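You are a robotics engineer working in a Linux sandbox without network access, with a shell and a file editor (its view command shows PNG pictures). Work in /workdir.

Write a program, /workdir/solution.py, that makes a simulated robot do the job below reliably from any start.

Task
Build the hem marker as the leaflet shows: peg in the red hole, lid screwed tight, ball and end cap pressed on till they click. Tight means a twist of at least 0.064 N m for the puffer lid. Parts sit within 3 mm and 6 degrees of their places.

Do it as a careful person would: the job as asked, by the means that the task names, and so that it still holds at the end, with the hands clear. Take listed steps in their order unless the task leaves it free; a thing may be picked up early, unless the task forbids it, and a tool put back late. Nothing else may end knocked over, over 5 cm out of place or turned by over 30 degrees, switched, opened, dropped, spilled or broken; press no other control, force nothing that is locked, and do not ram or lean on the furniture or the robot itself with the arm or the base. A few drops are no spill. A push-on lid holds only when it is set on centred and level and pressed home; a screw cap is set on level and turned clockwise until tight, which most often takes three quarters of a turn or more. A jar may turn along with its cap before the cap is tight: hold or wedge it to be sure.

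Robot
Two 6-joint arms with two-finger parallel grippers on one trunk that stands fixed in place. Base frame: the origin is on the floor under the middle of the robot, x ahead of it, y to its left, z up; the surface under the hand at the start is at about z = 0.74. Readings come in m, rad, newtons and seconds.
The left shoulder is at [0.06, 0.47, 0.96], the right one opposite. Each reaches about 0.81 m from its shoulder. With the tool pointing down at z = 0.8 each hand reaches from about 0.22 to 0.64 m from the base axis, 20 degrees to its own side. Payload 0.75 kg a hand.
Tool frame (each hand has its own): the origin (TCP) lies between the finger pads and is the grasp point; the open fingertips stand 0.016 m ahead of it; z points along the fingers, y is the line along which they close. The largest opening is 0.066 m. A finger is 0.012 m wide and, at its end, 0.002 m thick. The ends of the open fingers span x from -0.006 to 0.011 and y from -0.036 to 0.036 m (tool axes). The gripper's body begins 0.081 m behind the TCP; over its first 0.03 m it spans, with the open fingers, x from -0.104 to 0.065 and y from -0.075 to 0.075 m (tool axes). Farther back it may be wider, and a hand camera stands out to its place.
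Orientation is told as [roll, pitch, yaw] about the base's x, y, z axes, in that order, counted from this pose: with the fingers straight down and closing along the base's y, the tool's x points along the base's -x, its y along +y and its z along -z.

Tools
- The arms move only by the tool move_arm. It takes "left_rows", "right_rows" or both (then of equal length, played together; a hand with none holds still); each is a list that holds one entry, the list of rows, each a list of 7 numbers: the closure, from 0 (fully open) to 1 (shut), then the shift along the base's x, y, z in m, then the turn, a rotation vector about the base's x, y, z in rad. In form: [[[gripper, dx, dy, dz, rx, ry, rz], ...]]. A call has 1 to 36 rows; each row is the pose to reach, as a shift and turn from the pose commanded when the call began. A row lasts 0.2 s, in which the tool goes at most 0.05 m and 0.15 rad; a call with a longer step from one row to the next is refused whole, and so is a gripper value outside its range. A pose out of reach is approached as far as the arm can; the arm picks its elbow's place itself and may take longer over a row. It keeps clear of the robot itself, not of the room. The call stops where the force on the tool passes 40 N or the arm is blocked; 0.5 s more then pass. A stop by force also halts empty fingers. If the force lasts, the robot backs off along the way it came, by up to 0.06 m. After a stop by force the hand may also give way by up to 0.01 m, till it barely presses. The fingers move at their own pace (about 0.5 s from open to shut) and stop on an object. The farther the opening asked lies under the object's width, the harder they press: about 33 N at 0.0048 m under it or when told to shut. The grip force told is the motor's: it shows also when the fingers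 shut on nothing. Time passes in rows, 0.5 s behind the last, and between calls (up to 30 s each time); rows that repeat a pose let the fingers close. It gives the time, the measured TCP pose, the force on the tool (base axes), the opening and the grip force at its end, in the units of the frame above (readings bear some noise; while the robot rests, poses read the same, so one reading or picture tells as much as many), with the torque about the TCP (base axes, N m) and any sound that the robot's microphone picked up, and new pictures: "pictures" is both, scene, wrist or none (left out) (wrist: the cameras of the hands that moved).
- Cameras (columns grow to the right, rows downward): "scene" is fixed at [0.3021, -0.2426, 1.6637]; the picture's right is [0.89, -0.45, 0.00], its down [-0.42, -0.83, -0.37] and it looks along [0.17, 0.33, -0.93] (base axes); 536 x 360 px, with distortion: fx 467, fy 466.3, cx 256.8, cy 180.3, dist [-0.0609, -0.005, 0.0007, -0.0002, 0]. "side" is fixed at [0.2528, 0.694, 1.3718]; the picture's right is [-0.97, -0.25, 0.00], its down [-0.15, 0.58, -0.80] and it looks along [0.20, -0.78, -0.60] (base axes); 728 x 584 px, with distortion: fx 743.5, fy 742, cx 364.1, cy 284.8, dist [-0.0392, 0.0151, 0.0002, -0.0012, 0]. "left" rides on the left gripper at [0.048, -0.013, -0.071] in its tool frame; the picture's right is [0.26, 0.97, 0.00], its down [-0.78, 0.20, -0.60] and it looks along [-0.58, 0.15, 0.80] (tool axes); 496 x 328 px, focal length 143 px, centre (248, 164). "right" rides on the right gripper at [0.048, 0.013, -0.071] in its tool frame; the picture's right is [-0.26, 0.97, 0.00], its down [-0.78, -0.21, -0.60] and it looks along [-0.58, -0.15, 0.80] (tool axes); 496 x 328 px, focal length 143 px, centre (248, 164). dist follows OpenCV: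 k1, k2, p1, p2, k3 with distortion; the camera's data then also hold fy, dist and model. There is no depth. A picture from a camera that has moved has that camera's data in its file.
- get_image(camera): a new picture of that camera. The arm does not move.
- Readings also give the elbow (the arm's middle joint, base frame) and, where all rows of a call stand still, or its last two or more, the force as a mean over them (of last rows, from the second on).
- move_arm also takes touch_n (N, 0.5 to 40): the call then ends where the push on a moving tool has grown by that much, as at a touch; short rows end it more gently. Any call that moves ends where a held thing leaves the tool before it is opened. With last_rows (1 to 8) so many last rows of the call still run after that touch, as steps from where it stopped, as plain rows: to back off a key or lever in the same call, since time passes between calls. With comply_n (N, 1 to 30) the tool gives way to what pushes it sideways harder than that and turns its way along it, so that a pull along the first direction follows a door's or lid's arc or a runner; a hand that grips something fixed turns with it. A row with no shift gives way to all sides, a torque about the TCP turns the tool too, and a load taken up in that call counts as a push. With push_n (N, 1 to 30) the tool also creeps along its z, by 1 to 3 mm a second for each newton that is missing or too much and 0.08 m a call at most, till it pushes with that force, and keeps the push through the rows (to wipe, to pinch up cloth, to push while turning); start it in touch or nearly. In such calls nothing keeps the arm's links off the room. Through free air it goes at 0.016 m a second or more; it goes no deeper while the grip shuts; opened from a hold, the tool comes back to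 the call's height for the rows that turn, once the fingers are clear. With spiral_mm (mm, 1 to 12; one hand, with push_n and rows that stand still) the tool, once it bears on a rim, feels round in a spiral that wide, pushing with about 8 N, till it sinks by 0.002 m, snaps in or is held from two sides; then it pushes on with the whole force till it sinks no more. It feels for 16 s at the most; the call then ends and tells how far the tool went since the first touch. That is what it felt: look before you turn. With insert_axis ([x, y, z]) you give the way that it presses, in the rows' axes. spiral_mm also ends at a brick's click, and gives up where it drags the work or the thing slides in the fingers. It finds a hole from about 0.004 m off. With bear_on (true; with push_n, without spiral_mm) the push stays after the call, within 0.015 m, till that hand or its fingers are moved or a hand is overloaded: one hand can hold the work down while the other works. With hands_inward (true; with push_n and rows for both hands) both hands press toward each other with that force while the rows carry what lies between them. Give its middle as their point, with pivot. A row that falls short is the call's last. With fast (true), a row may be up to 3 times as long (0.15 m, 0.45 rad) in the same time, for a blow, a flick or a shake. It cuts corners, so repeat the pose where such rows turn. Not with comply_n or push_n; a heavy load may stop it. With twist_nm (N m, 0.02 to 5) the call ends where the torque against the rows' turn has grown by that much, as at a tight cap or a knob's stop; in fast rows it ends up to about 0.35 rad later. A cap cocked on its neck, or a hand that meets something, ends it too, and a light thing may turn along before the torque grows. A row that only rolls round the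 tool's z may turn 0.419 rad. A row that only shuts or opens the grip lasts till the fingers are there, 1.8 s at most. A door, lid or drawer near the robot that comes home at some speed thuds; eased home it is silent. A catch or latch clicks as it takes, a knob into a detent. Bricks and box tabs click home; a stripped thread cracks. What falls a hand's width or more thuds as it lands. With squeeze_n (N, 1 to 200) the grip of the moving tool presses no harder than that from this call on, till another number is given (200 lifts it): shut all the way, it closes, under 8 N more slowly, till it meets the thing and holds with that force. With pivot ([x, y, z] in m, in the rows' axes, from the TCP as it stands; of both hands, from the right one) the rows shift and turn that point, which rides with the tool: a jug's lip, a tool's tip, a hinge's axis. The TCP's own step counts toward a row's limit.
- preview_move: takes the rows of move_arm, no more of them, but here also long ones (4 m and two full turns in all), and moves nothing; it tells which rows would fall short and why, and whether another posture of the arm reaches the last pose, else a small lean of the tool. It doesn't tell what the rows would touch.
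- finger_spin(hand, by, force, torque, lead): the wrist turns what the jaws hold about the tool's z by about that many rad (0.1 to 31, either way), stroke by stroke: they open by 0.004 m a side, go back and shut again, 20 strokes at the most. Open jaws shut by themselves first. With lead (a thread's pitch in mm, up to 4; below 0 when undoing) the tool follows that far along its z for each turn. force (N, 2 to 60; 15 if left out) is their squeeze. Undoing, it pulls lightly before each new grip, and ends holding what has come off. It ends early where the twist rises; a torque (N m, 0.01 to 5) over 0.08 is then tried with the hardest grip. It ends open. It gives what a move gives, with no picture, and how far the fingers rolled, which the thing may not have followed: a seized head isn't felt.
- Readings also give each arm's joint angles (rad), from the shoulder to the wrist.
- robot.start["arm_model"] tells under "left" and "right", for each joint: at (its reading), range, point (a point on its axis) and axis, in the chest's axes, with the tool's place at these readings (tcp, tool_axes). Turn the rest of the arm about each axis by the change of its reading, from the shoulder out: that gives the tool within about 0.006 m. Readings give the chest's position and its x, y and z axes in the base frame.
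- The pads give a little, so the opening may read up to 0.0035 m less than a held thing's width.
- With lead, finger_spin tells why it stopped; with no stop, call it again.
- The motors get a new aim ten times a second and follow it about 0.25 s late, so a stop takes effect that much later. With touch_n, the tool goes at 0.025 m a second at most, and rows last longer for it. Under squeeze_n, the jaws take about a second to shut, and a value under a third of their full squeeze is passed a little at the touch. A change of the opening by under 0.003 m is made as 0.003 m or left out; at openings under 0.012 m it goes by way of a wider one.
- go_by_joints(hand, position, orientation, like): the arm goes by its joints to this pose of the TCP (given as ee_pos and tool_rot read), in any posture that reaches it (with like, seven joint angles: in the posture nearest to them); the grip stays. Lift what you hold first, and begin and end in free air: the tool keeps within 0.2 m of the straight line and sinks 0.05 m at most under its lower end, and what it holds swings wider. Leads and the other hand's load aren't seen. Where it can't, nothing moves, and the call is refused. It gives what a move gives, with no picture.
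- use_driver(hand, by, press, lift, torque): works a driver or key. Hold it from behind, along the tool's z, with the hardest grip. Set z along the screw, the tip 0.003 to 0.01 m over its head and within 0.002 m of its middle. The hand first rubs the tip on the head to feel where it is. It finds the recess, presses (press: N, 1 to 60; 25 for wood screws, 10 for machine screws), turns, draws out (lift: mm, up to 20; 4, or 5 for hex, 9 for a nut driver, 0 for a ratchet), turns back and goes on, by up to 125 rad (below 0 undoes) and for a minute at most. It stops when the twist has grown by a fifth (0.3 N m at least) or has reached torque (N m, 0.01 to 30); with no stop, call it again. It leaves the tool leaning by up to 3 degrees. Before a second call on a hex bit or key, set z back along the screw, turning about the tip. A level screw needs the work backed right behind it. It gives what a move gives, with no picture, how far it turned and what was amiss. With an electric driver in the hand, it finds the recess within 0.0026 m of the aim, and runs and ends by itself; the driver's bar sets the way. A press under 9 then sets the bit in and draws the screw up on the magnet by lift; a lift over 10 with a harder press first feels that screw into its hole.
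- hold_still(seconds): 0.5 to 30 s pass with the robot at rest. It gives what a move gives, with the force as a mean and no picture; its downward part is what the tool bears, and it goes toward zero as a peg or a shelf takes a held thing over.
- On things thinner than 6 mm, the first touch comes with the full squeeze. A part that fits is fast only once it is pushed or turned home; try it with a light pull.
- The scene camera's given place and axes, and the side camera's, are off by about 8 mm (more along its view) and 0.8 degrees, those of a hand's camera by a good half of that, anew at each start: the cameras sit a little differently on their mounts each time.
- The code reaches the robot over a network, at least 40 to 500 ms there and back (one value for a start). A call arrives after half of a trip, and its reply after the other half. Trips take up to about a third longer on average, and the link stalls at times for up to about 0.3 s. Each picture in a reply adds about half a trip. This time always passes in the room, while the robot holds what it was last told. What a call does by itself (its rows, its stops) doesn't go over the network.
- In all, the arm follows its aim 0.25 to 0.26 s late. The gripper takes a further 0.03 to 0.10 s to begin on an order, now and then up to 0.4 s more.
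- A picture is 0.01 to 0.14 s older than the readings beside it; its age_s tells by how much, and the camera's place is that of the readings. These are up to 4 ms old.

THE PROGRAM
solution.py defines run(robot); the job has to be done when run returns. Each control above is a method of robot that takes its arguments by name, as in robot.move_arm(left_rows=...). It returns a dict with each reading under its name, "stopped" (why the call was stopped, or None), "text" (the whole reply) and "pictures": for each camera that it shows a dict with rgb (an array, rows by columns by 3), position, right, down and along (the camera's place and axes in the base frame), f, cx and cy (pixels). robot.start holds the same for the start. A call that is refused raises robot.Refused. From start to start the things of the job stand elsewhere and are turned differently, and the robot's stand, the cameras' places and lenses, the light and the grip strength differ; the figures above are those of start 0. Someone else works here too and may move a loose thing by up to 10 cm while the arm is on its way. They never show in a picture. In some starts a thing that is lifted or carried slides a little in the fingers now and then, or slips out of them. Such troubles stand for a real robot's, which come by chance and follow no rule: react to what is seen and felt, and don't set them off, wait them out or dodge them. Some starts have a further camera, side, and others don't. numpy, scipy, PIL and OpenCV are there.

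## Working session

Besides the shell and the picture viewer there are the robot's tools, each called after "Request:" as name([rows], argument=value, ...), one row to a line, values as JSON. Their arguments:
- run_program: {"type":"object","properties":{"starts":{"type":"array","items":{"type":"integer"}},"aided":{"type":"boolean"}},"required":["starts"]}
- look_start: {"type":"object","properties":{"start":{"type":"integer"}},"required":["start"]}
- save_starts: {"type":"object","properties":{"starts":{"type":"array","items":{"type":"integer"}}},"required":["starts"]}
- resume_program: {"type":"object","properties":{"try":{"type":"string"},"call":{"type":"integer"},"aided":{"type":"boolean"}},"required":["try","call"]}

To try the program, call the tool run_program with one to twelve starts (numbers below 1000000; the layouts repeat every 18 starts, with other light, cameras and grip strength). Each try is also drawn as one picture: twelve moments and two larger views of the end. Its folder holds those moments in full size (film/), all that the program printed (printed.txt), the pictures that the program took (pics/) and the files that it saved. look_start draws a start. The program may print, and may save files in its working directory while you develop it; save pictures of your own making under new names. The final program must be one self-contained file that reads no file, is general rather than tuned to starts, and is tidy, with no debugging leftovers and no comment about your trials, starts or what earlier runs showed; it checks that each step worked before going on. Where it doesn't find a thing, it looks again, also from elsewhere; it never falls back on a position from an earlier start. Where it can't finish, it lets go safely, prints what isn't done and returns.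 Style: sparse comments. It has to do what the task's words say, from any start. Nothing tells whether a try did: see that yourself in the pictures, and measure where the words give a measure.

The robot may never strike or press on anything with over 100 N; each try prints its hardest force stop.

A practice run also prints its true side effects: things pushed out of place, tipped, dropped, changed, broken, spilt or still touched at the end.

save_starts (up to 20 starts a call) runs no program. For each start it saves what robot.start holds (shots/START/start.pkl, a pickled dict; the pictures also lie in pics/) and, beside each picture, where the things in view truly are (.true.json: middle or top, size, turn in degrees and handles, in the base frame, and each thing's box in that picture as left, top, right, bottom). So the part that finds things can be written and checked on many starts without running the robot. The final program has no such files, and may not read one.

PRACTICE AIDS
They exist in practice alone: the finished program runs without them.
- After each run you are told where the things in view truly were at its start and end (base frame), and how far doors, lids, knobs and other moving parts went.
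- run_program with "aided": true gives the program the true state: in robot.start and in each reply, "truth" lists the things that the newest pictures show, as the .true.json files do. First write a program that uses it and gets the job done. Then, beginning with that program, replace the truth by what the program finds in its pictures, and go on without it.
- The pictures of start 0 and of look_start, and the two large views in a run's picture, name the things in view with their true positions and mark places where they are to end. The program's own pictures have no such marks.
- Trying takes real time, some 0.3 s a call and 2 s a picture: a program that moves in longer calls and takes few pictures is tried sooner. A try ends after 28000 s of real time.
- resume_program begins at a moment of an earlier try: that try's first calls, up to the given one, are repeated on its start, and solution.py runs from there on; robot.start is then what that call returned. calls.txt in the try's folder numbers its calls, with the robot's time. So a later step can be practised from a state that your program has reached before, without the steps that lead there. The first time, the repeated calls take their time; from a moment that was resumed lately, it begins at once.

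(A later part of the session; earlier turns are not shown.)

```bash
cd /workdir; sed -n 1,700p solution.py | cut -c1-130 | head -c 29000
```

```text
"""Builds the hem marker: rule, peg, slider, puffer, cartridge, lid, ball and end cap, in the leaflet's order.

Models of the parts are fitted to the pictures together with the faults of the arms and cameras. One hand fits each
part while the other watches, and each step is checked by sight, sound or twist before the next begins.
"""
from contextlib import suppress

import cv2
import numpy as np
from scipy.ndimage import distance_transform_edt
from scipy.sparse.csgraph import dijkstra
from scipy.spatial import ConvexHull

cv2.setNumThreads(1)

MM = 1e-3
DEG = np.pi / 180
EX, EY, EZ = np.eye(3)
TABLE = 0.74


class Trouble(Exception):
    pass


# ---------------------------------------------------------------- geometry

def unit(v):
    return np.asarray(v, float) / np.linalg.norm(v)


def norm(v):
    return np.linalg.norm(v, axis=-1)


def ramp(x, lo, hi):
    return np.clip((x - lo) / (hi - lo), 0, 1)


def thinned(points, spacing):
    """The indices of one point for each cell of a grid."""
    return np.unique(np.floor(points / spacing), axis=0, return_index=True)[1]


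def skew(v):
    return np.array([[0, -v[2], v[1]], [v[2], 0, -v[0]], [-v[1], v[0], 0]])


def turn(v):
    return cv2.Rodrigues(np.asarray(v, float))[0]


def rotvec(R):
    v = np.array([R[2, 1] - R[1, 2], R[0, 2] - R[2, 0], R[1, 0] - R[0, 1]]) / 2
    s, c = np.linalg.norm(v), (R[0, 0] + R[1, 1] + R[2, 2] - 1) / 2
    if c < -0.999:
        return cv2.Rodrigues(np.ascontiguousarray(R))[0].ravel()
    return v * (np.arctan2(s, c) / s) if s > 1e-9 else v


def frame(p=(0, 0, 0), R=None):
    T = np.eye(4)
    T[:3, 3] = p
    if R is not None:
        T[:3, :3] = R
    return T


def about(axis, angle):
    """Poses that turn by each angle about a coordinate axis."""
    angle = np.asarray(angle, float)
    T = np.zeros(angle.shape + (4, 4))
    i, j = (axis + 1) % 3, (axis + 2) % 3
    T[..., axis, axis] = T[..., 3, 3] = 1
    T[..., i, i] = T[..., j, j] = np.cos(angle)
    T[..., j, i] = np.sin(angle)
    T[..., i, j] = -T[..., j, i]
    return T


def at(x, y, z):
    return frame(np.array([x, y, z]) * MM)


def inv(T):
    return frame(-T[:3, :3].T @ T[:3, 3], T[:3, :3].T)


def apply(T, X):
    return np.asarray(X) @ T[:3, :3].T + T[:3, 3]


def nudge(T, xi):
    return T @ frame(xi[:3], turn(xi[3:]))


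def gap(A, B):
    D = inv(A) @ B
    return np.r_[D[:3, 3], rotvec(D[:3, :3])]


def offset(A, B):
    """The shift and turn from A to B in the base's axes."""
    return np.r_[B[:3, 3] - A[:3, 3], rotvec(B[:3, :3] @ A[:3, :3].T)]


def blend(A, B, t):
    return nudge(A, gap(A, B) * t)


def shifted(T, d):
    T = np.array(T)
    T[..., :3, 3] += d
    return T


def turned(T, v, pivot):
    R = turn(v)
    return frame(pivot - R @ pivot, R) @ T


def heading(v):
    return np.arctan2(v[1], v[0])


def wrap(a):
    return (a + np.pi) % (2 * np.pi) - np.pi


def swing(a, b):
    """The smallest rotation that takes direction a to direction b."""
    n = np.cross(a, b)
    s = np.linalg.norm(n)
    if s < 1e-9:
        return np.eye(3) if a @ b > 0 else turn(np.pi * unit(np.cross(a, np.roll(a, 1) + (0.1, 0.2, 0.3))))
    return turn(n / s * np.arctan2(s, a @ b))


class Solid:
    """A convex piece of a shape."""

    def __init__(self, points, colour, creases=True, outlined=True):
        self.points, self.colour = np.asarray(points, float), colour
        hull = ConvexHull(self.points)
        normals = hull.equations[:, :3]
        self.planes = hull.equations[np.unique(hull.equations.round(6) + 0.0, axis=0, return_index=True)[1]]
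        face, k = np.nonzero(hull.neighbors > np.arange(len(normals))[:, None])
        n1, n2 = normals[face], normals[hull.neighbors[face, k]]
        bend = (n1 * n2).sum(1)
        keep = (bend < 0.9999) & outlined
        self.ends = np.c_[hull.simplices[face, (k + 1) % 3], hull.simplices[face, (k + 2) % 3]][keep]
        self.n1, self.n2, self.sharp = n1[keep], n2[keep], (bend[keep] < 0.6) & creases
        self.centre = (self.points.min(0) + self.points.max(0)) / 2
        self.radius, self.volume = norm(self.points - self.centre).max(), hull.volume

    def edges(self, eye):
        """Vertex pairs of the edges that face the eye, and which of them are outline."""
        to_eye = eye - self.points[self.ends[:, 0]]
        f1, f2 = (self.n1 * to_eye).sum(1) > 0, (self.n2 * to_eye).sum(1) > 0
        use = (f1 != f2) | (self.sharp & f1)
        return self.ends[use], (f1 != f2)[use]

    def hides(self, eye, X, grow):
        """Which of the points X lie behind or in this solid, seen from the eye."""
        ray = X - eye
        t = np.clip(ray @ (self.centre - eye) / (ray * ray).sum(1), 0, 1)
        near = np.linalg.norm(eye + ray * t[:, None] - self.centre, axis=1) < self.radius + 2 * max(grow, 0)
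        if near.any():
            room = grow - self.planes[:, :3] @ eye - self.planes[:, 3]
            rate = ray[near] @ self.planes[:, :3].T
            cross = room / np.where(np.abs(rate) < 1e-12, 1e-12, rate)
            enter = np.where(rate < 0, cross, 0).max(1)
            near[near] = enter < np.where(rate >= 0, cross, 1).min(1).clip(max=1)
        return near

    def distance(self, X):
        return (X @ self.planes[:, :3].T + self.planes[:, 3]).max(1)


class Mark:
    """A closed line on a flat face: a label's border or the rim of a hole."""

    def __init__(self, points, normal, colour=None):
        self.points, self.normal, self.colour = np.asarray(points, float), np.asarray(normal, float), colour
        self.centre = self.points.mean(0)
        self.radius = norm(self.points - self.centre).max()
        n = np.arange(len(self.points))
        self.ends = np.c_[n, np.roll(n, -1)]

    def edges(self, eye):
        facing = self.normal @ unit(eye - self.centre) > 0.25
        ends = self.ends if facing else self.ends[:0]
        return ends, np.full(len(ends), self.colour is not None)


class Bulk:
    """The distance field of a shape, for keeping clear of it."""

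    def __init__(self, shape, cell=1.5 * MM, pad=24 * MM):
        self.shape, self.cell, self.pad = shape, cell, pad
        solids = [piece for piece in shape if isinstance(piece, Solid)]
        self.corners = np.vstack([solid.points for solid in solids])
        self.centre = (self.corners.min(0) + self.corners.max(0)) / 2
        self.radius = norm(self.corners - self.centre).max()
        self.origin = self.corners.min(0) - pad
        inside = np.zeros(np.ceil((np.ptp(self.corners, axis=0) + 2 * pad) / cell).astype(int) + 1, bool)
        for solid in solids:
            lo, hi = self.cells(solid.points.min(0)), self.cells(solid.points.max(0)) + 1
            for layer in np.mgrid[tuple(map(slice, lo, hi))].reshape(3, hi[0] - lo[0], -1).transpose(1, 2, 0):
                inside[tuple(layer.T)] |= solid.distance(self.origin + layer * cell) < cell / 4
        steps = distance_transform_edt(~inside) - distance_transform_edt(inside) + inside - 0.25
        self.field = (steps * cell).astype(np.float32)

    def cells(self, X):
        return ((X - self.origin) / self.cell + 0.5).astype(int)

    def distance(self, X):
        return self.field.take(np.ravel_multi_index(self.cells(X).T, self.field.shape, mode='clip'))

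    def skin(self, spacing):
        points = np.vstack([self.corners, self.origin + np.argwhere(np.abs(self.field) < self.cell / 2) * self.cell])
        points = points[self.distance(points) > -self.cell]
        return points[thinned(points, spacing)]


def hull(points, colour='black', **options):
    return Solid(np.array(points) * MM, colour, **options)


def box(x, y, z, colour='black', **options):
    return hull([(a, b, c) for a in x for b in y for c in z], colour, **options)


def circle(r, z, n=24):
    a = (np.arange(n) + 0.5) * 2 * np.pi / n
    r = r * (1 + (np.pi / n) ** 2 / 3)
    return np.c_[r * np.cos(a), r * np.sin(a), np.full(n, z)] * MM


def lathe(profile, colour, n=24, **options):
    return Solid(np.vstack([circle(r, z, n) for r, z in profile]), colour, **options)


def oblong(x, y, z, colour=None):
    return Mark(np.array([(x[0], y[0], z), (x[1], y[0], z), (x[1], y[1], z), (x[0], y[1], z)]) * MM, EZ, colour)


def both(v, mid=0.0):
    return mid - v, mid + v


# ---------------------------------------------------------------- shapes (mm)

SPARE = 2.0  # the cost of a grasp that is kept for setbacks
LEDGE = 14 * MM  # the height of the foot's plate and of the rule's rest


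class Kind:
    """A part: its shape, the ways to hold it and to lie, and the twin poses that only its details tell apart."""

    def __init__(self, colour, shape, holds=(), round_=False, cell=1.6 * MM, slants=(0,), twins=(), give=0.0,
                 swings=np.eye(4)[None], two_faced=False):
        self.colour, self.shape, self.round, self.slants = colour, shape, round_, np.array(slants) * DEG
        self.give, self.swings, self.two_faced = give, swings, two_faced
        self.twins, self.details = twins, [piece for piece in shape if piece.colour not in (None, colour)]
        self.bulk = Bulk(shape, cell, 20 * MM + 3 * cell)
        self.skin = self.bulk.skin(5 * cell)
        solids = [piece for piece in shape if isinstance(piece, Solid)]
        self.weight_centre = np.average([s.centre for s in solids], axis=0, weights=[s.volume for s in solids])
        self.rests = self.resting_poses()
        self.grasps = [g for hold in holds for g in self.grasps_of(*hold)]

    def resting_poses(self):
        planes = Solid(self.bulk.corners, None).planes
        height = -planes[:, :3] @ self.weight_centre - planes[:, 3]
        under = self.weight_centre + planes[:, :3] * height[:, None]
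        downs = []
        for n in planes[(under @ planes[:, :3].T + planes[:, 3]).max(1) < 1e-6, :3]:
            n = np.array([np.hypot(*n[:2]), 0, n[2]]) if self.round else n
            if all(n @ known < 0.99 for known in downs):
                downs.append(n)
        rests = [self.laid(frame(R=swing(n, -EZ))) for n in sorted(downs, key=lambda n: n[2])]
        return [T for T in rests if self.steadiness(T) > 0.1]

    def rest(self, up):
        return max(self.rests, key=lambda T: T[2, :3] @ up)

    def laid(self, T):
        """The pose T moved up or down until the part touches the table."""
        return shifted(T, EZ * (TABLE - apply(T, self.bulk.corners)[:, 2].min()))

    def steadiness(self, T):
        """The slope on which it would tip over, lying like T."""
        X = apply(T, self.bulk.corners) - apply(T, self.weight_centre)
        feet = X[X[:, 2] < X[:, 2].min() + 0.1 * MM]
        return (feet @ circle(1 / MM, 0).T).max(0).min() / -feet[0, 2]

    def apart(self, A, B):
        """Whether two poses differ by more than a fit can bridge."""
        axes = (A - B)[:3, 2:3] if self.round else (A - B)[:3, :3]
        return norm(apply(A - B, self.bulk.centre)) > 7 * MM or norm(axes.T).max() > 0.3

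    def alike(self, T, count=18):
        """The poses that look like T and may differ in how the part can be taken from the table."""
        if not self.round:
            return T @ about(2, [0, np.pi] if self.two_faced and abs(T[2, 0]) > 0.9 else [0])
        if abs(T[2, 2]) > 0.95:
            return T @ about(2, np.arange(count) * 2 * np.pi / count)
        return T @ about(2, heading(T[2]) + np.r_[self.slants, self.slants + np.pi])

    def grasps_of(self, point, across, width, cost=0.0, fits=True):
        point, y, width = np.array(point) * MM, unit(across), width * MM
        for lean in np.arange(0, 181 if self.round else 360, 12) * DEG:
            z = turn(y * lean) @ unit(y * y[2] - EZ - 1e-6 * EX)
            for roll in (1, -1):
                for depth in (12, 7):
                    T = frame(point, np.c_[np.cross(y, z) * roll, y * roll, z]) @ at(-3, 0, -depth)
                    shut, wide = (self.bulk.distance(apply(T, hand_points(w))).min() for w in (width, width + 12 * MM))
                    if shut > -1.6 * MM and wide > 2.5 * MM:
                        yield Grasp(T, width, point, cost + 0.04 * (depth - 7), fits)


class Grasp:
    def __init__(self, T, width, point, cost, fits=True, caution=7.0):
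        self.T, self.width, self.point, self.cost, self.fits, self.caution = T, width, point, cost, fits, caution


def finger_shape(side):
    def face(*points):
        return [(x, (17 - z) * 0.1, z) for x, z in points]

    def piece(points):
        return hull(np.array(points) * (1, side, 1), creases=False)

    knuckle = [(17 + 9.6 * np.cos(a), -50.1 + 9.6 * np.sin(a)) for a in np.arange(16) * np.pi / 8]
    return [piece(face((-1.9, 16.2), (7.8, 16), (-20.6, -55.6), (-26.8, -53.9))
                  + [(-1.9, 2.4, 16.2), (-20.6, 27, -55.6), (-26.8, 27, -53.9), (-12.3, 23.4, -34.7), (-20, 23.4, -34.7)]),
            piece(face((8, 16.2), (-1.9, 16.2), (10.5, -43.7), (18.7, -36.8))
                  + [(8, 2.4, 16.2), (-1.9, 2.4, 16.2), (18.7, 25.6, -36.8), (10.5, 25.6, -43.7)]),
            piece(face(*knuckle) + [(x, 27, z) for x, z in knuckle]),
            piece([(x, y, z) for x in (-19.2, 18.9) for y in (8, 27) for z in (-55.6, -82)])]


def screw_holes(side):
    ring = circle(1.1, 0, 12)[:, [0, 2, 1]]
    return [Mark((ring + np.array([x, 7.95, -62.2]) * MM) * (1, side, 1), -side * EY, 'void') for x in (-12.2, 0, 12.1)]


def palm_shape():
    return [hull([(x, y * w, z) for x in both(23) for y in (-1, 1) for w, z in ((75, -81), (75, -100), (36, -135))]),
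            box(both(24), both(30), (-165, -110)), box(both(28), both(28), (-225, -160)),
            hull([(x, y, z) for y in both(24) for x, z in ((-106, -117), (-93, -93), (-50, -116), (-63, -141))]),
            box((-60, -20), both(14), (-140, -118)), box((44, 65), both(23), (-90, -68)),
            hull([(x, y * w, z) for y in (-1, 1)
                  for x, w, z in ((50, 17, -76), (50, 17, -86), (18, 4, -90), (18, 4, -100))])]


def hand_points(width):
    return np.vstack([PALM_SKIN, FINGER_SKIN + EY * width / 2, (FINGER_SKIN + EY * width / 2) * (1, -1, 1)])


FINGERS = {side: Bulk(finger_shape(side)) for side in (1, -1)}
PALM = Bulk(palm_shape(), 4 * MM, 40 * MM)
FOREARM = Bulk([box((-40, 320), both(35), both(35))], 7 * MM, 50 * MM)
UPPER_ARM = [box((0, 340), both(45), both(65))]
PALM_SKIN, FOREARM_SKIN = PALM.skin(20 * MM), FOREARM.skin(45 * MM)
FINGER_SKIN = np.vstack([[p for p in FINGERS[1].skin(4 * MM) if p[2] > -2 * MM],
                         [p for p in FINGERS[1].skin(11 * MM) if p[2] <= -2 * MM]])
HAND_MARGIN = np.clip(-0.1 * hand_points(0)[:, 2], 0, 10 * MM)


def make_pokes():
    """Poses of the shut hand that touch the end of a part with the fingertips."""
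    tips = np.array([p for p in hand_points(0) if p[2] > 12 * MM])
    for lean, side in [(0, 0)] + [(a * DEG, b * DEG) for a in (20, 40, 58) for b in range(0, 360, 45)]:
        way = np.r_[np.sin(lean) * np.cos(side), np.sin(lean) * np.sin(side), np.cos(lean)]
        point = np.average(tips, axis=0, weights=np.exp(tips @ way / (0.7 * MM)))
        yield Grasp(frame(R=swing(way, EZ)) @ frame(-point), 0.0, np.zeros(3), 0.6 * (1 - way[0]))


def make_kinds():
    holes = [Mark(circle(r, 0, 16)[:, [0, 2, 1]] + np.array([0, 5.8 * side, z]) * MM, side * EY, colour) for side in (-1, 1)
             for r, z, colour in ((2.6, 49.1, None), (2.6, 74.1, None), (2.6, 99.1, None), (5.75, 74.1, 'red'))]
    plate = [(x * (50.2 + 14.8 * np.cos(a)), y * (30.2 + 14.8 * np.sin(a)), z)
             for x in (-1, 1) for y in (-1, 1) for a in np.linspace(0, np.pi / 2, 5) for z in (0, 4.2)]
    bulb = [(20.3 * np.sin(a), 31.2 - 21.4 * np.cos(a)) for a in np.linspace(0.15, np.pi - 0.15, 16)]
    rolls = about(2, np.arange(19) * 2.4) @ about(1, 8 * DEG * np.sqrt(np.arange(19)))
    kinds = {
        'leaflet': Kind('white', [
            hull([(x, y, z) for y in both(210) for x, z in ((0, 3.5), (5, 0), (193, 262), (188, 265))], 'white'),
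            hull([(x, y, z) for y in both(195) for x, z in ((10, 0), (193, 0), (193, 255))], 'white', outlined=False)],
            cell=6 * MM),
        'foot': Kind('navy', [
            hull(plate, 'navy'), box(both(60.2), both(40.2), (3.2, 14.1), 'navy'),
            box(both(14.9, -20), both(11), (14.1, 39), 'navy'),
            oblong(both(10, -20), both(6), 39), oblong(both(25.2, 28), both(8.2, -22), 14.1, 'wood')],
            [((-20, 0, 27), EX, 30), ((-20, 0, 27), EY, 22)], cell=2 * MM, twins=about(2, [np.pi])),
        'rest': Kind('wood', [
            box(both(18), both(60), (0, 3), 'wood'), box(both(18), (-55, -43), (3, 14), 'wood'),
            box(both(18), (43, 55), (3, 14), 'wood')], cell=2 * MM),
        'rule': Kind('wood', [
            box(both(9.9), both(5.8), (0, 190.3), 'wood'), lathe([(2.8, 189), (2.8, 198)], 'brass', 12), *holes],
            [((0, 0, z), EX, 20, cost) for z, cost in ((95, 0), (80, 0.2), (110, 0.3), (55, SPARE), (135, SPARE))]
            + [((0, 0, z), EY, 12, cost) for z, cost in ((95, 0.3), (62, SPARE), (128, SPARE))],
            twins=at(0, 0, 190.3) @ about(1, [np.pi]), two_faced=True),
        'peg': Kind('red', [
            lathe([(7.7, 0), (7.7, 12)], 'red'), lathe([(4, 11), (4, 18.1)], 'steel', 16),
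            lathe([(2.4, 17), (2.4, 40.8), (1.4, 42.3)], 'steel', 12, creases=False)],
            [((0, 0, 8.5), EY, 15.6), ((0, 0, 6), EY, 15.6, 0.1)], True),
        'slider': Kind('black', [
            box(both(13.7), both(9.6), (0, 41.4)), box(both(18.2, 58.1), both(18.2), (0, 19.3)),
            box((12.7, 41), both(5), (0.2, 15)),
            oblong(both(10.2), both(6.15), 41.4), oblong(both(15.3, 58.1), both(15.3), 19.3)],
            [((4, 0, 26), EY, 19.2), ((0, 0, 30), EX, 27.4, 0.2), ((52, 0, 11), EY, 36.4, 0.6)]),
        'puffer': Kind('white', [
            box(both(14.8), both(14.8), (0, 34.4), 'white'), lathe([(10.9, 33.4), (10.9, 43.4)], 'white'),
            Mark(circle(8.2, 43.4), EZ),
            hull([(x, s * y, z) for x, y in ((14.3, 3.3), (35.9, 10.8)) for s in (-1, 1) for z in (25.5, 30.1)], 'brass')],
            [((0, 0, 29), EY, 29.6)] + [((0, 0, 42), (1, y, 0), 21.8, 1.3) for y in (0, 1, -1)]
            + [((0, y, z), EX, 29.6, 0.7, False) for y, z in ((9, 16), (-9, 16), (0, 10))],
            twins=about(2, np.arange(1, 4) * np.pi / 2)),
        'cartridge': Kind('sky', [
            lathe([(5.9, 0), (7.15, 2), (7.15, 40.8), (5.3, 43.4)], 'sky', creases=False)],
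            [((0, 0, 38), EY, 14.3), ((0, 0, 22), EY, 14.3, 0.2, False), ((0, 0, 21.7), EZ, 43.4, 1.0, False)], True),
        'lid': Kind('black', [
            lathe([(15, 0), (15, 18.3)], 'black', 32), lathe([(3.1, 17), (3.1, 28)], 'brass', 12, creases=False)],
            [((0, 0, 12.5), EY, 30)], True),
        'ball': Kind('orange', [
            lathe(bulb, 'orange', 32, creases=False), lathe([(8.55, 1), (8.55, 14)], 'orange', creases=False),
            lathe([(9.3, 0), (9.3, 3.4)], 'orange', creases=False)],
            [((0, 0, 31), (0, 1, z), 41, 1.2 * abs(z)) for z in (0, 0.8, -0.8)], True, slants=(0, 20, -20, 38, -38),
            give=4 * MM, swings=at(0, 0, 31) @ rolls @ about(2, -np.arange(19) * 2.4) @ at(0, 0, -31)),
        'cap': Kind('brass', [
            lathe([(10.7, 0), (10.7, 11.9), (7, 13.7), (3, 14.6)], 'brass', creases=False)],
            [((0, 0, 8.5), EY, 21.4), ((0, 0, 7.3), EZ, 14.6, SPARE, False)], True)}
    foot, rule, ball = kinds['foot'], kinds['rule'], kinds['ball']
    foot.rests = foot.rests[:1]
    rule.rests = [rule.rest(-EY), rule.rest(EX)]
    ball.rests = [ball.laid(about(1, tilt * DEG)) for tilt in (90, 70, 0, 120)]
    return kinds


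# ---------------------------------------------------------------- pictures

TABLE_RGB = np.array([105., 121., 109.])


def sample(image, uv):
    flat = np.asarray(uv, np.float32).reshape(-1, 2)
    pad = 256 - len(flat) % 256
    grid = np.vstack([flat, np.zeros((pad, 2), np.float32)]).reshape(-1, 256, 2)
    out = cv2.remap(image, grid, None, cv2.INTER_LINEAR, borderMode=cv2.BORDER_REPLICATE)
    return out.reshape((-1,) + image.shape[2:])[:len(flat)].reshape(np.shape(uv)[:-1] + image.shape[2:])


def backdrop(light):
    return (cv2.medianBlur((light * 60 + 160).clip(0, 255).astype(np.uint8), 21) - 160.0) / 60


def camera_pose(picture):
    u, _, vt = np.linalg.svd(np.array([picture[k] for k in ('right', 'down', 'along')], float).T)
    return frame(picture['position'], u @ vt)


class Body:
    """A shape that rides on a node; one that is not fitted only hides others."""

    def __init__(self, shape, node, local=np.eye(4), fitted=True, grow=0.3 * MM):
        self.shape, self.node, self.local, self.fitted, self.grow = shape, node, local, fitted, grow

    def world(self):
        return self.node.world() @ self.local


class Sight:
    """How bodies should show in a camera."""

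    def __init__(self, picture, camera, bodies):
        self.f = np.array([picture['f'], picture.get('fy', picture['f'])], float)
        self.c = np.array([picture['cx'], picture['cy']], float) - 0.5
        self.camera, self.bodies, self.size = camera, bodies, np.array(np.shape(picture['rgb'])[1::-1])

    def pixels(self, Xc):
        return Xc[..., :2] / np.maximum(Xc[..., 2:], 1e-4) * self.f + self.c

    def project(self, X):
        return self.pixels(apply(inv(self.camera.world()), X))

    def inside(self, uv, border=3):
        return ((uv > border) & (uv < self.size - 1 - border)).all(-1)

    def covered(self, bodies, but=()):
        mask, to_camera = np.zeros(self.size[::-1], np.uint8), inv(self.camera.world())
        for body in bodies:
            for piece in body.shape:
                Xc = apply(to_camera @ body.world(), piece.points)
                if Xc[:, 2].min() > 0.01 and piece not in but:
                    cv2.fillConvexPoly(mask, cv2.convexHull(self.pixels(Xc).round().astype(np.int32)), 1)
        return cv2.dilate(mask, np.ones((3, 3)))

    def unexplained(self, but=()):
        return 1 - self.covered(self.bodies, but)

    def outlines(self, mover=None, only=None):
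        """The visible outlines of all fitted bodies, or of those that a given node moves in the picture."""
        eye, screens = self.camera.world()[:3, 3], []
        for body in self.bodies:
            T = body.world()
            screens += [(body, piece, inv(T), apply(T, piece.centre) - eye)
                        for piece in body.shape if isinstance(piece, Solid)]
        rays, radii = np.array([s[3] for s in screens]), np.array([s[1].radius + 2 * s[0].grow for s in screens])
        found = []
        for body in self.bodies:
            still = mover and body.node.rides_on(mover) == self.camera.rides_on(mover)
            if still or not body.fitted or only and body.node not in only:
                continue
            outline = Outline(self, body.shape, body.world(), body)
            if outline.weight.sum() >= 4:
                X = apply(body.world(), outline.X)
                middle = X.mean(0) - eye
                apart = np.arccos(np.clip(rays @ unit(middle) / norm(rays), -1, 1))
                near = (apart < half_angle(radii, rays) + half_angle(norm(X - X.mean(0)).max(), middle))
                seen = np.ones(len(X), bool)
                for k in np.nonzero(near & (norm(rays) - radii < norm(X - eye).max()))[0]:
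                    owner, piece, N, _ = screens[k]
                    hidden = piece.hides(apply(N, eye), apply(N, X), -0.1 * MM if owner is body else owner.grow)
                    seen &= ~hidden | (owner is body and outline.piece == body.shape.index(piece))
                outline.keep(seen)
            if outline.weight.sum() >= 4:
                found.append(outline)
        return found


class View(Sight):
    """A picture, undistorted and balanced on the green table."""

    def __init__(self, picture, camera, bodies, table):
        super().__init__(picture, camera, bodies)
        rgb = np.asarray(picture['rgb'])[..., :3].astype(np.float32)
        if picture.get('dist') is not None:
            K = np.array([[self.f[0], 0, self.c[0]], [0, self.f[1], self.c[1]], [0, 0, 1]])
            rgb = cv2.undistort(rgb, K, np.asarray(picture['dist'], float))
        Xc = apply(inv(camera.world()), table)
        uv = self.pixels(Xc)
        u, v = uv[self.inside(uv) & (Xc[:, 2] > 0.03)].astype(int).T
        bare = rgb[v, u][self.unexplained()[v, u] > 0]
        if len(bare) > 150:
            camera.gain = (TABLE_RGB / np.median(bare + 1, axis=0)).astype(np.float32)
        self.rgb, self.glare = rgb * camera.gain, ramp(rgb[..., :2].min(2), 225, 248)
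        soft = cv2.GaussianBlur(self.rgb, (0, 0), 0.6) + 8
        self.light = np.log(soft.sum(2) / np.float32(TABLE_RGB.sum() + 24))
        self.red, self.blue = np.log(soft[..., 0] / soft[..., 1]), np.log(soft[..., 2] / soft[..., 1])
        self.maps = {}
        sums = cv2.blur(cv2.blur(np.dstack([self.like('table') * self.light, self.like('table')]), (31, 31)), (31, 31))
        self.light -= sums[..., 0] / (sums[..., 1] + 0.03)

    def like(self, colour):
        """How well each pixel fits a colour, from 0 to 1."""
        if colour not in self.maps:
            l, a, b = self.light, self.red, self.blue
            self.maps[colour] = {
                'table': lambda: ramp(np.hypot(a + 0.14, b + 0.11), 0.14, 0.08) * ramp(l, -1.1, -0.8),
                'navy': lambda: ramp(b, 0.0, 0.16) * ramp(a, -0.04, -0.14),
                'sky': lambda: ramp(b, 0.04, 0.24) * ramp(a, -0.22, -0.34) * ramp(l, -0.65, -0.35),
                'wood': lambda: ramp(a, -0.04, 0.12) * ramp(a, 0.55, 0.4) * ramp(b, -0.12, -0.3),
                'brass': lambda: np.maximum(ramp(a, -0.06, 0.1) * ramp(a, 0.6, 0.45) * ramp(b, -0.15, -0.45),
                                            0.7 * self.glare),
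                'red': lambda: ramp(a, 0.05, 0.45) * ramp(b + 0.5 * a, -0.2, 0.0),
                'orange': lambda: ramp(a, 0.15, 0.55) * ramp(b, 0.0, -0.18),
                'white': lambda: np.maximum(ramp(np.hypot(a, b) - 0.25 * l.clip(0.1), 0.11, 0.03) * ramp(l, -0.5, -0.15),
                                            0.7 * self.glare),
                'steel': lambda: ramp(np.hypot(a, b), 0.14, 0.06),
                'void': lambda: ramp(backdrop(l) - l, 0.08, 0.4),
                'black': lambda: ramp(l, -0.15, -0.45) * ramp(np.hypot(a, b) + 0.1 * l, 0.13, 0.06),
            }[colour]().astype(np.float32)
        return self.maps[colour]


def half_angle(radius, ray):
    return np.where(radius < norm(ray), np.arcsin(np.minimum(radius / norm(ray), 1)), np.pi)


class Outline:
    """Points along the edges of a shape as a view should show them, and where they are found."""

    def __init__(self, view, shape, T, body=None, spacing=2.0):
        self.view, self.shape, self.body = view, shape, body
        M = inv(view.camera.world()) @ T
        eye, edges = inv(M)[:3, 3], []
        for k, piece in enumerate(shape):
            ends, rim = piece.edges(eye)
            edges.append(np.c_[piece.points[ends].reshape(-1, 6), np.tile([*piece.centre, k], (len(rim), 1)), rim])
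        edges = np.vstack(edges)
        a, b = apply(M, edges[:, :3]), apply(M, edges[:, 3:6])
        length = norm(view.pixels(a) - view.pixels(b))
        count = np.where(np.maximum(a[:, 2], b[:, 2]) > 0.01, np.clip(np.round(length / spacing), 1, 70), 0).astype(int)
        i = np.repeat(np.arange(len(edges)), count)
        t = (np.arange(len(i)) - np.repeat(np.cumsum(count) - count, count) + 0.5) / count[i]
        self.along = edges[i, 3:6] - edges[i, :3]
        self.X = edges[i, :3] + self.along * t[:, None]
        self.inward, self.piece, self.rim = edges[i, 6:9] - self.X, edges[i, 9].astype(int), edges[i, 10] > 0
        self.weight = np.minimum(length[i] / count[i] / spacing, 1)
        self.place(T)
        self.target, self.trust, self.noise = self.uv, np.zeros(len(i)), 1.0
        self.keep((self.depth > 0.015) & view.inside(self.uv))

    def keep(self, which):
        for name in ('X', 'along', 'inward', 'piece', 'rim', 'weight', 'uv', 'depth', 'normal', 'target', 'trust'):
            setattr(self, name, getattr(self, name)[which])

    def place(self, T):
        M = inv(self.view.camera.world()) @ T
        Xc = apply(M, np.array([self.X, self.X + self.along * 1e-3, self.X + self.inward * 1e-3]))
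        self.uv, along, inward = self.view.pixels(Xc)
        normal = (along - self.uv)[:, ::-1] * (1, -1) / (norm(along - self.uv)[:, None] + 1e-12)
        self.normal = normal * np.where((normal * (inward - self.uv)).sum(1) > 0, -1, 1)[:, None]
        self.depth = Xc[0, :, 2]

    def contrast(self, uv, reach=1.4, which=slice(None)):
        """At places uv (points by candidates by 2): how much more of its colour lies inside than outside."""
        out = np.zeros(uv.shape[:2], np.float32)
        colours, rim = np.array([str(piece.colour) for piece in self.shape])[self.piece[which]], self.rim[which]
        for colour in set(colours[rim]):
            i = rim & (colours == colour)
            step, like = self.normal[
```

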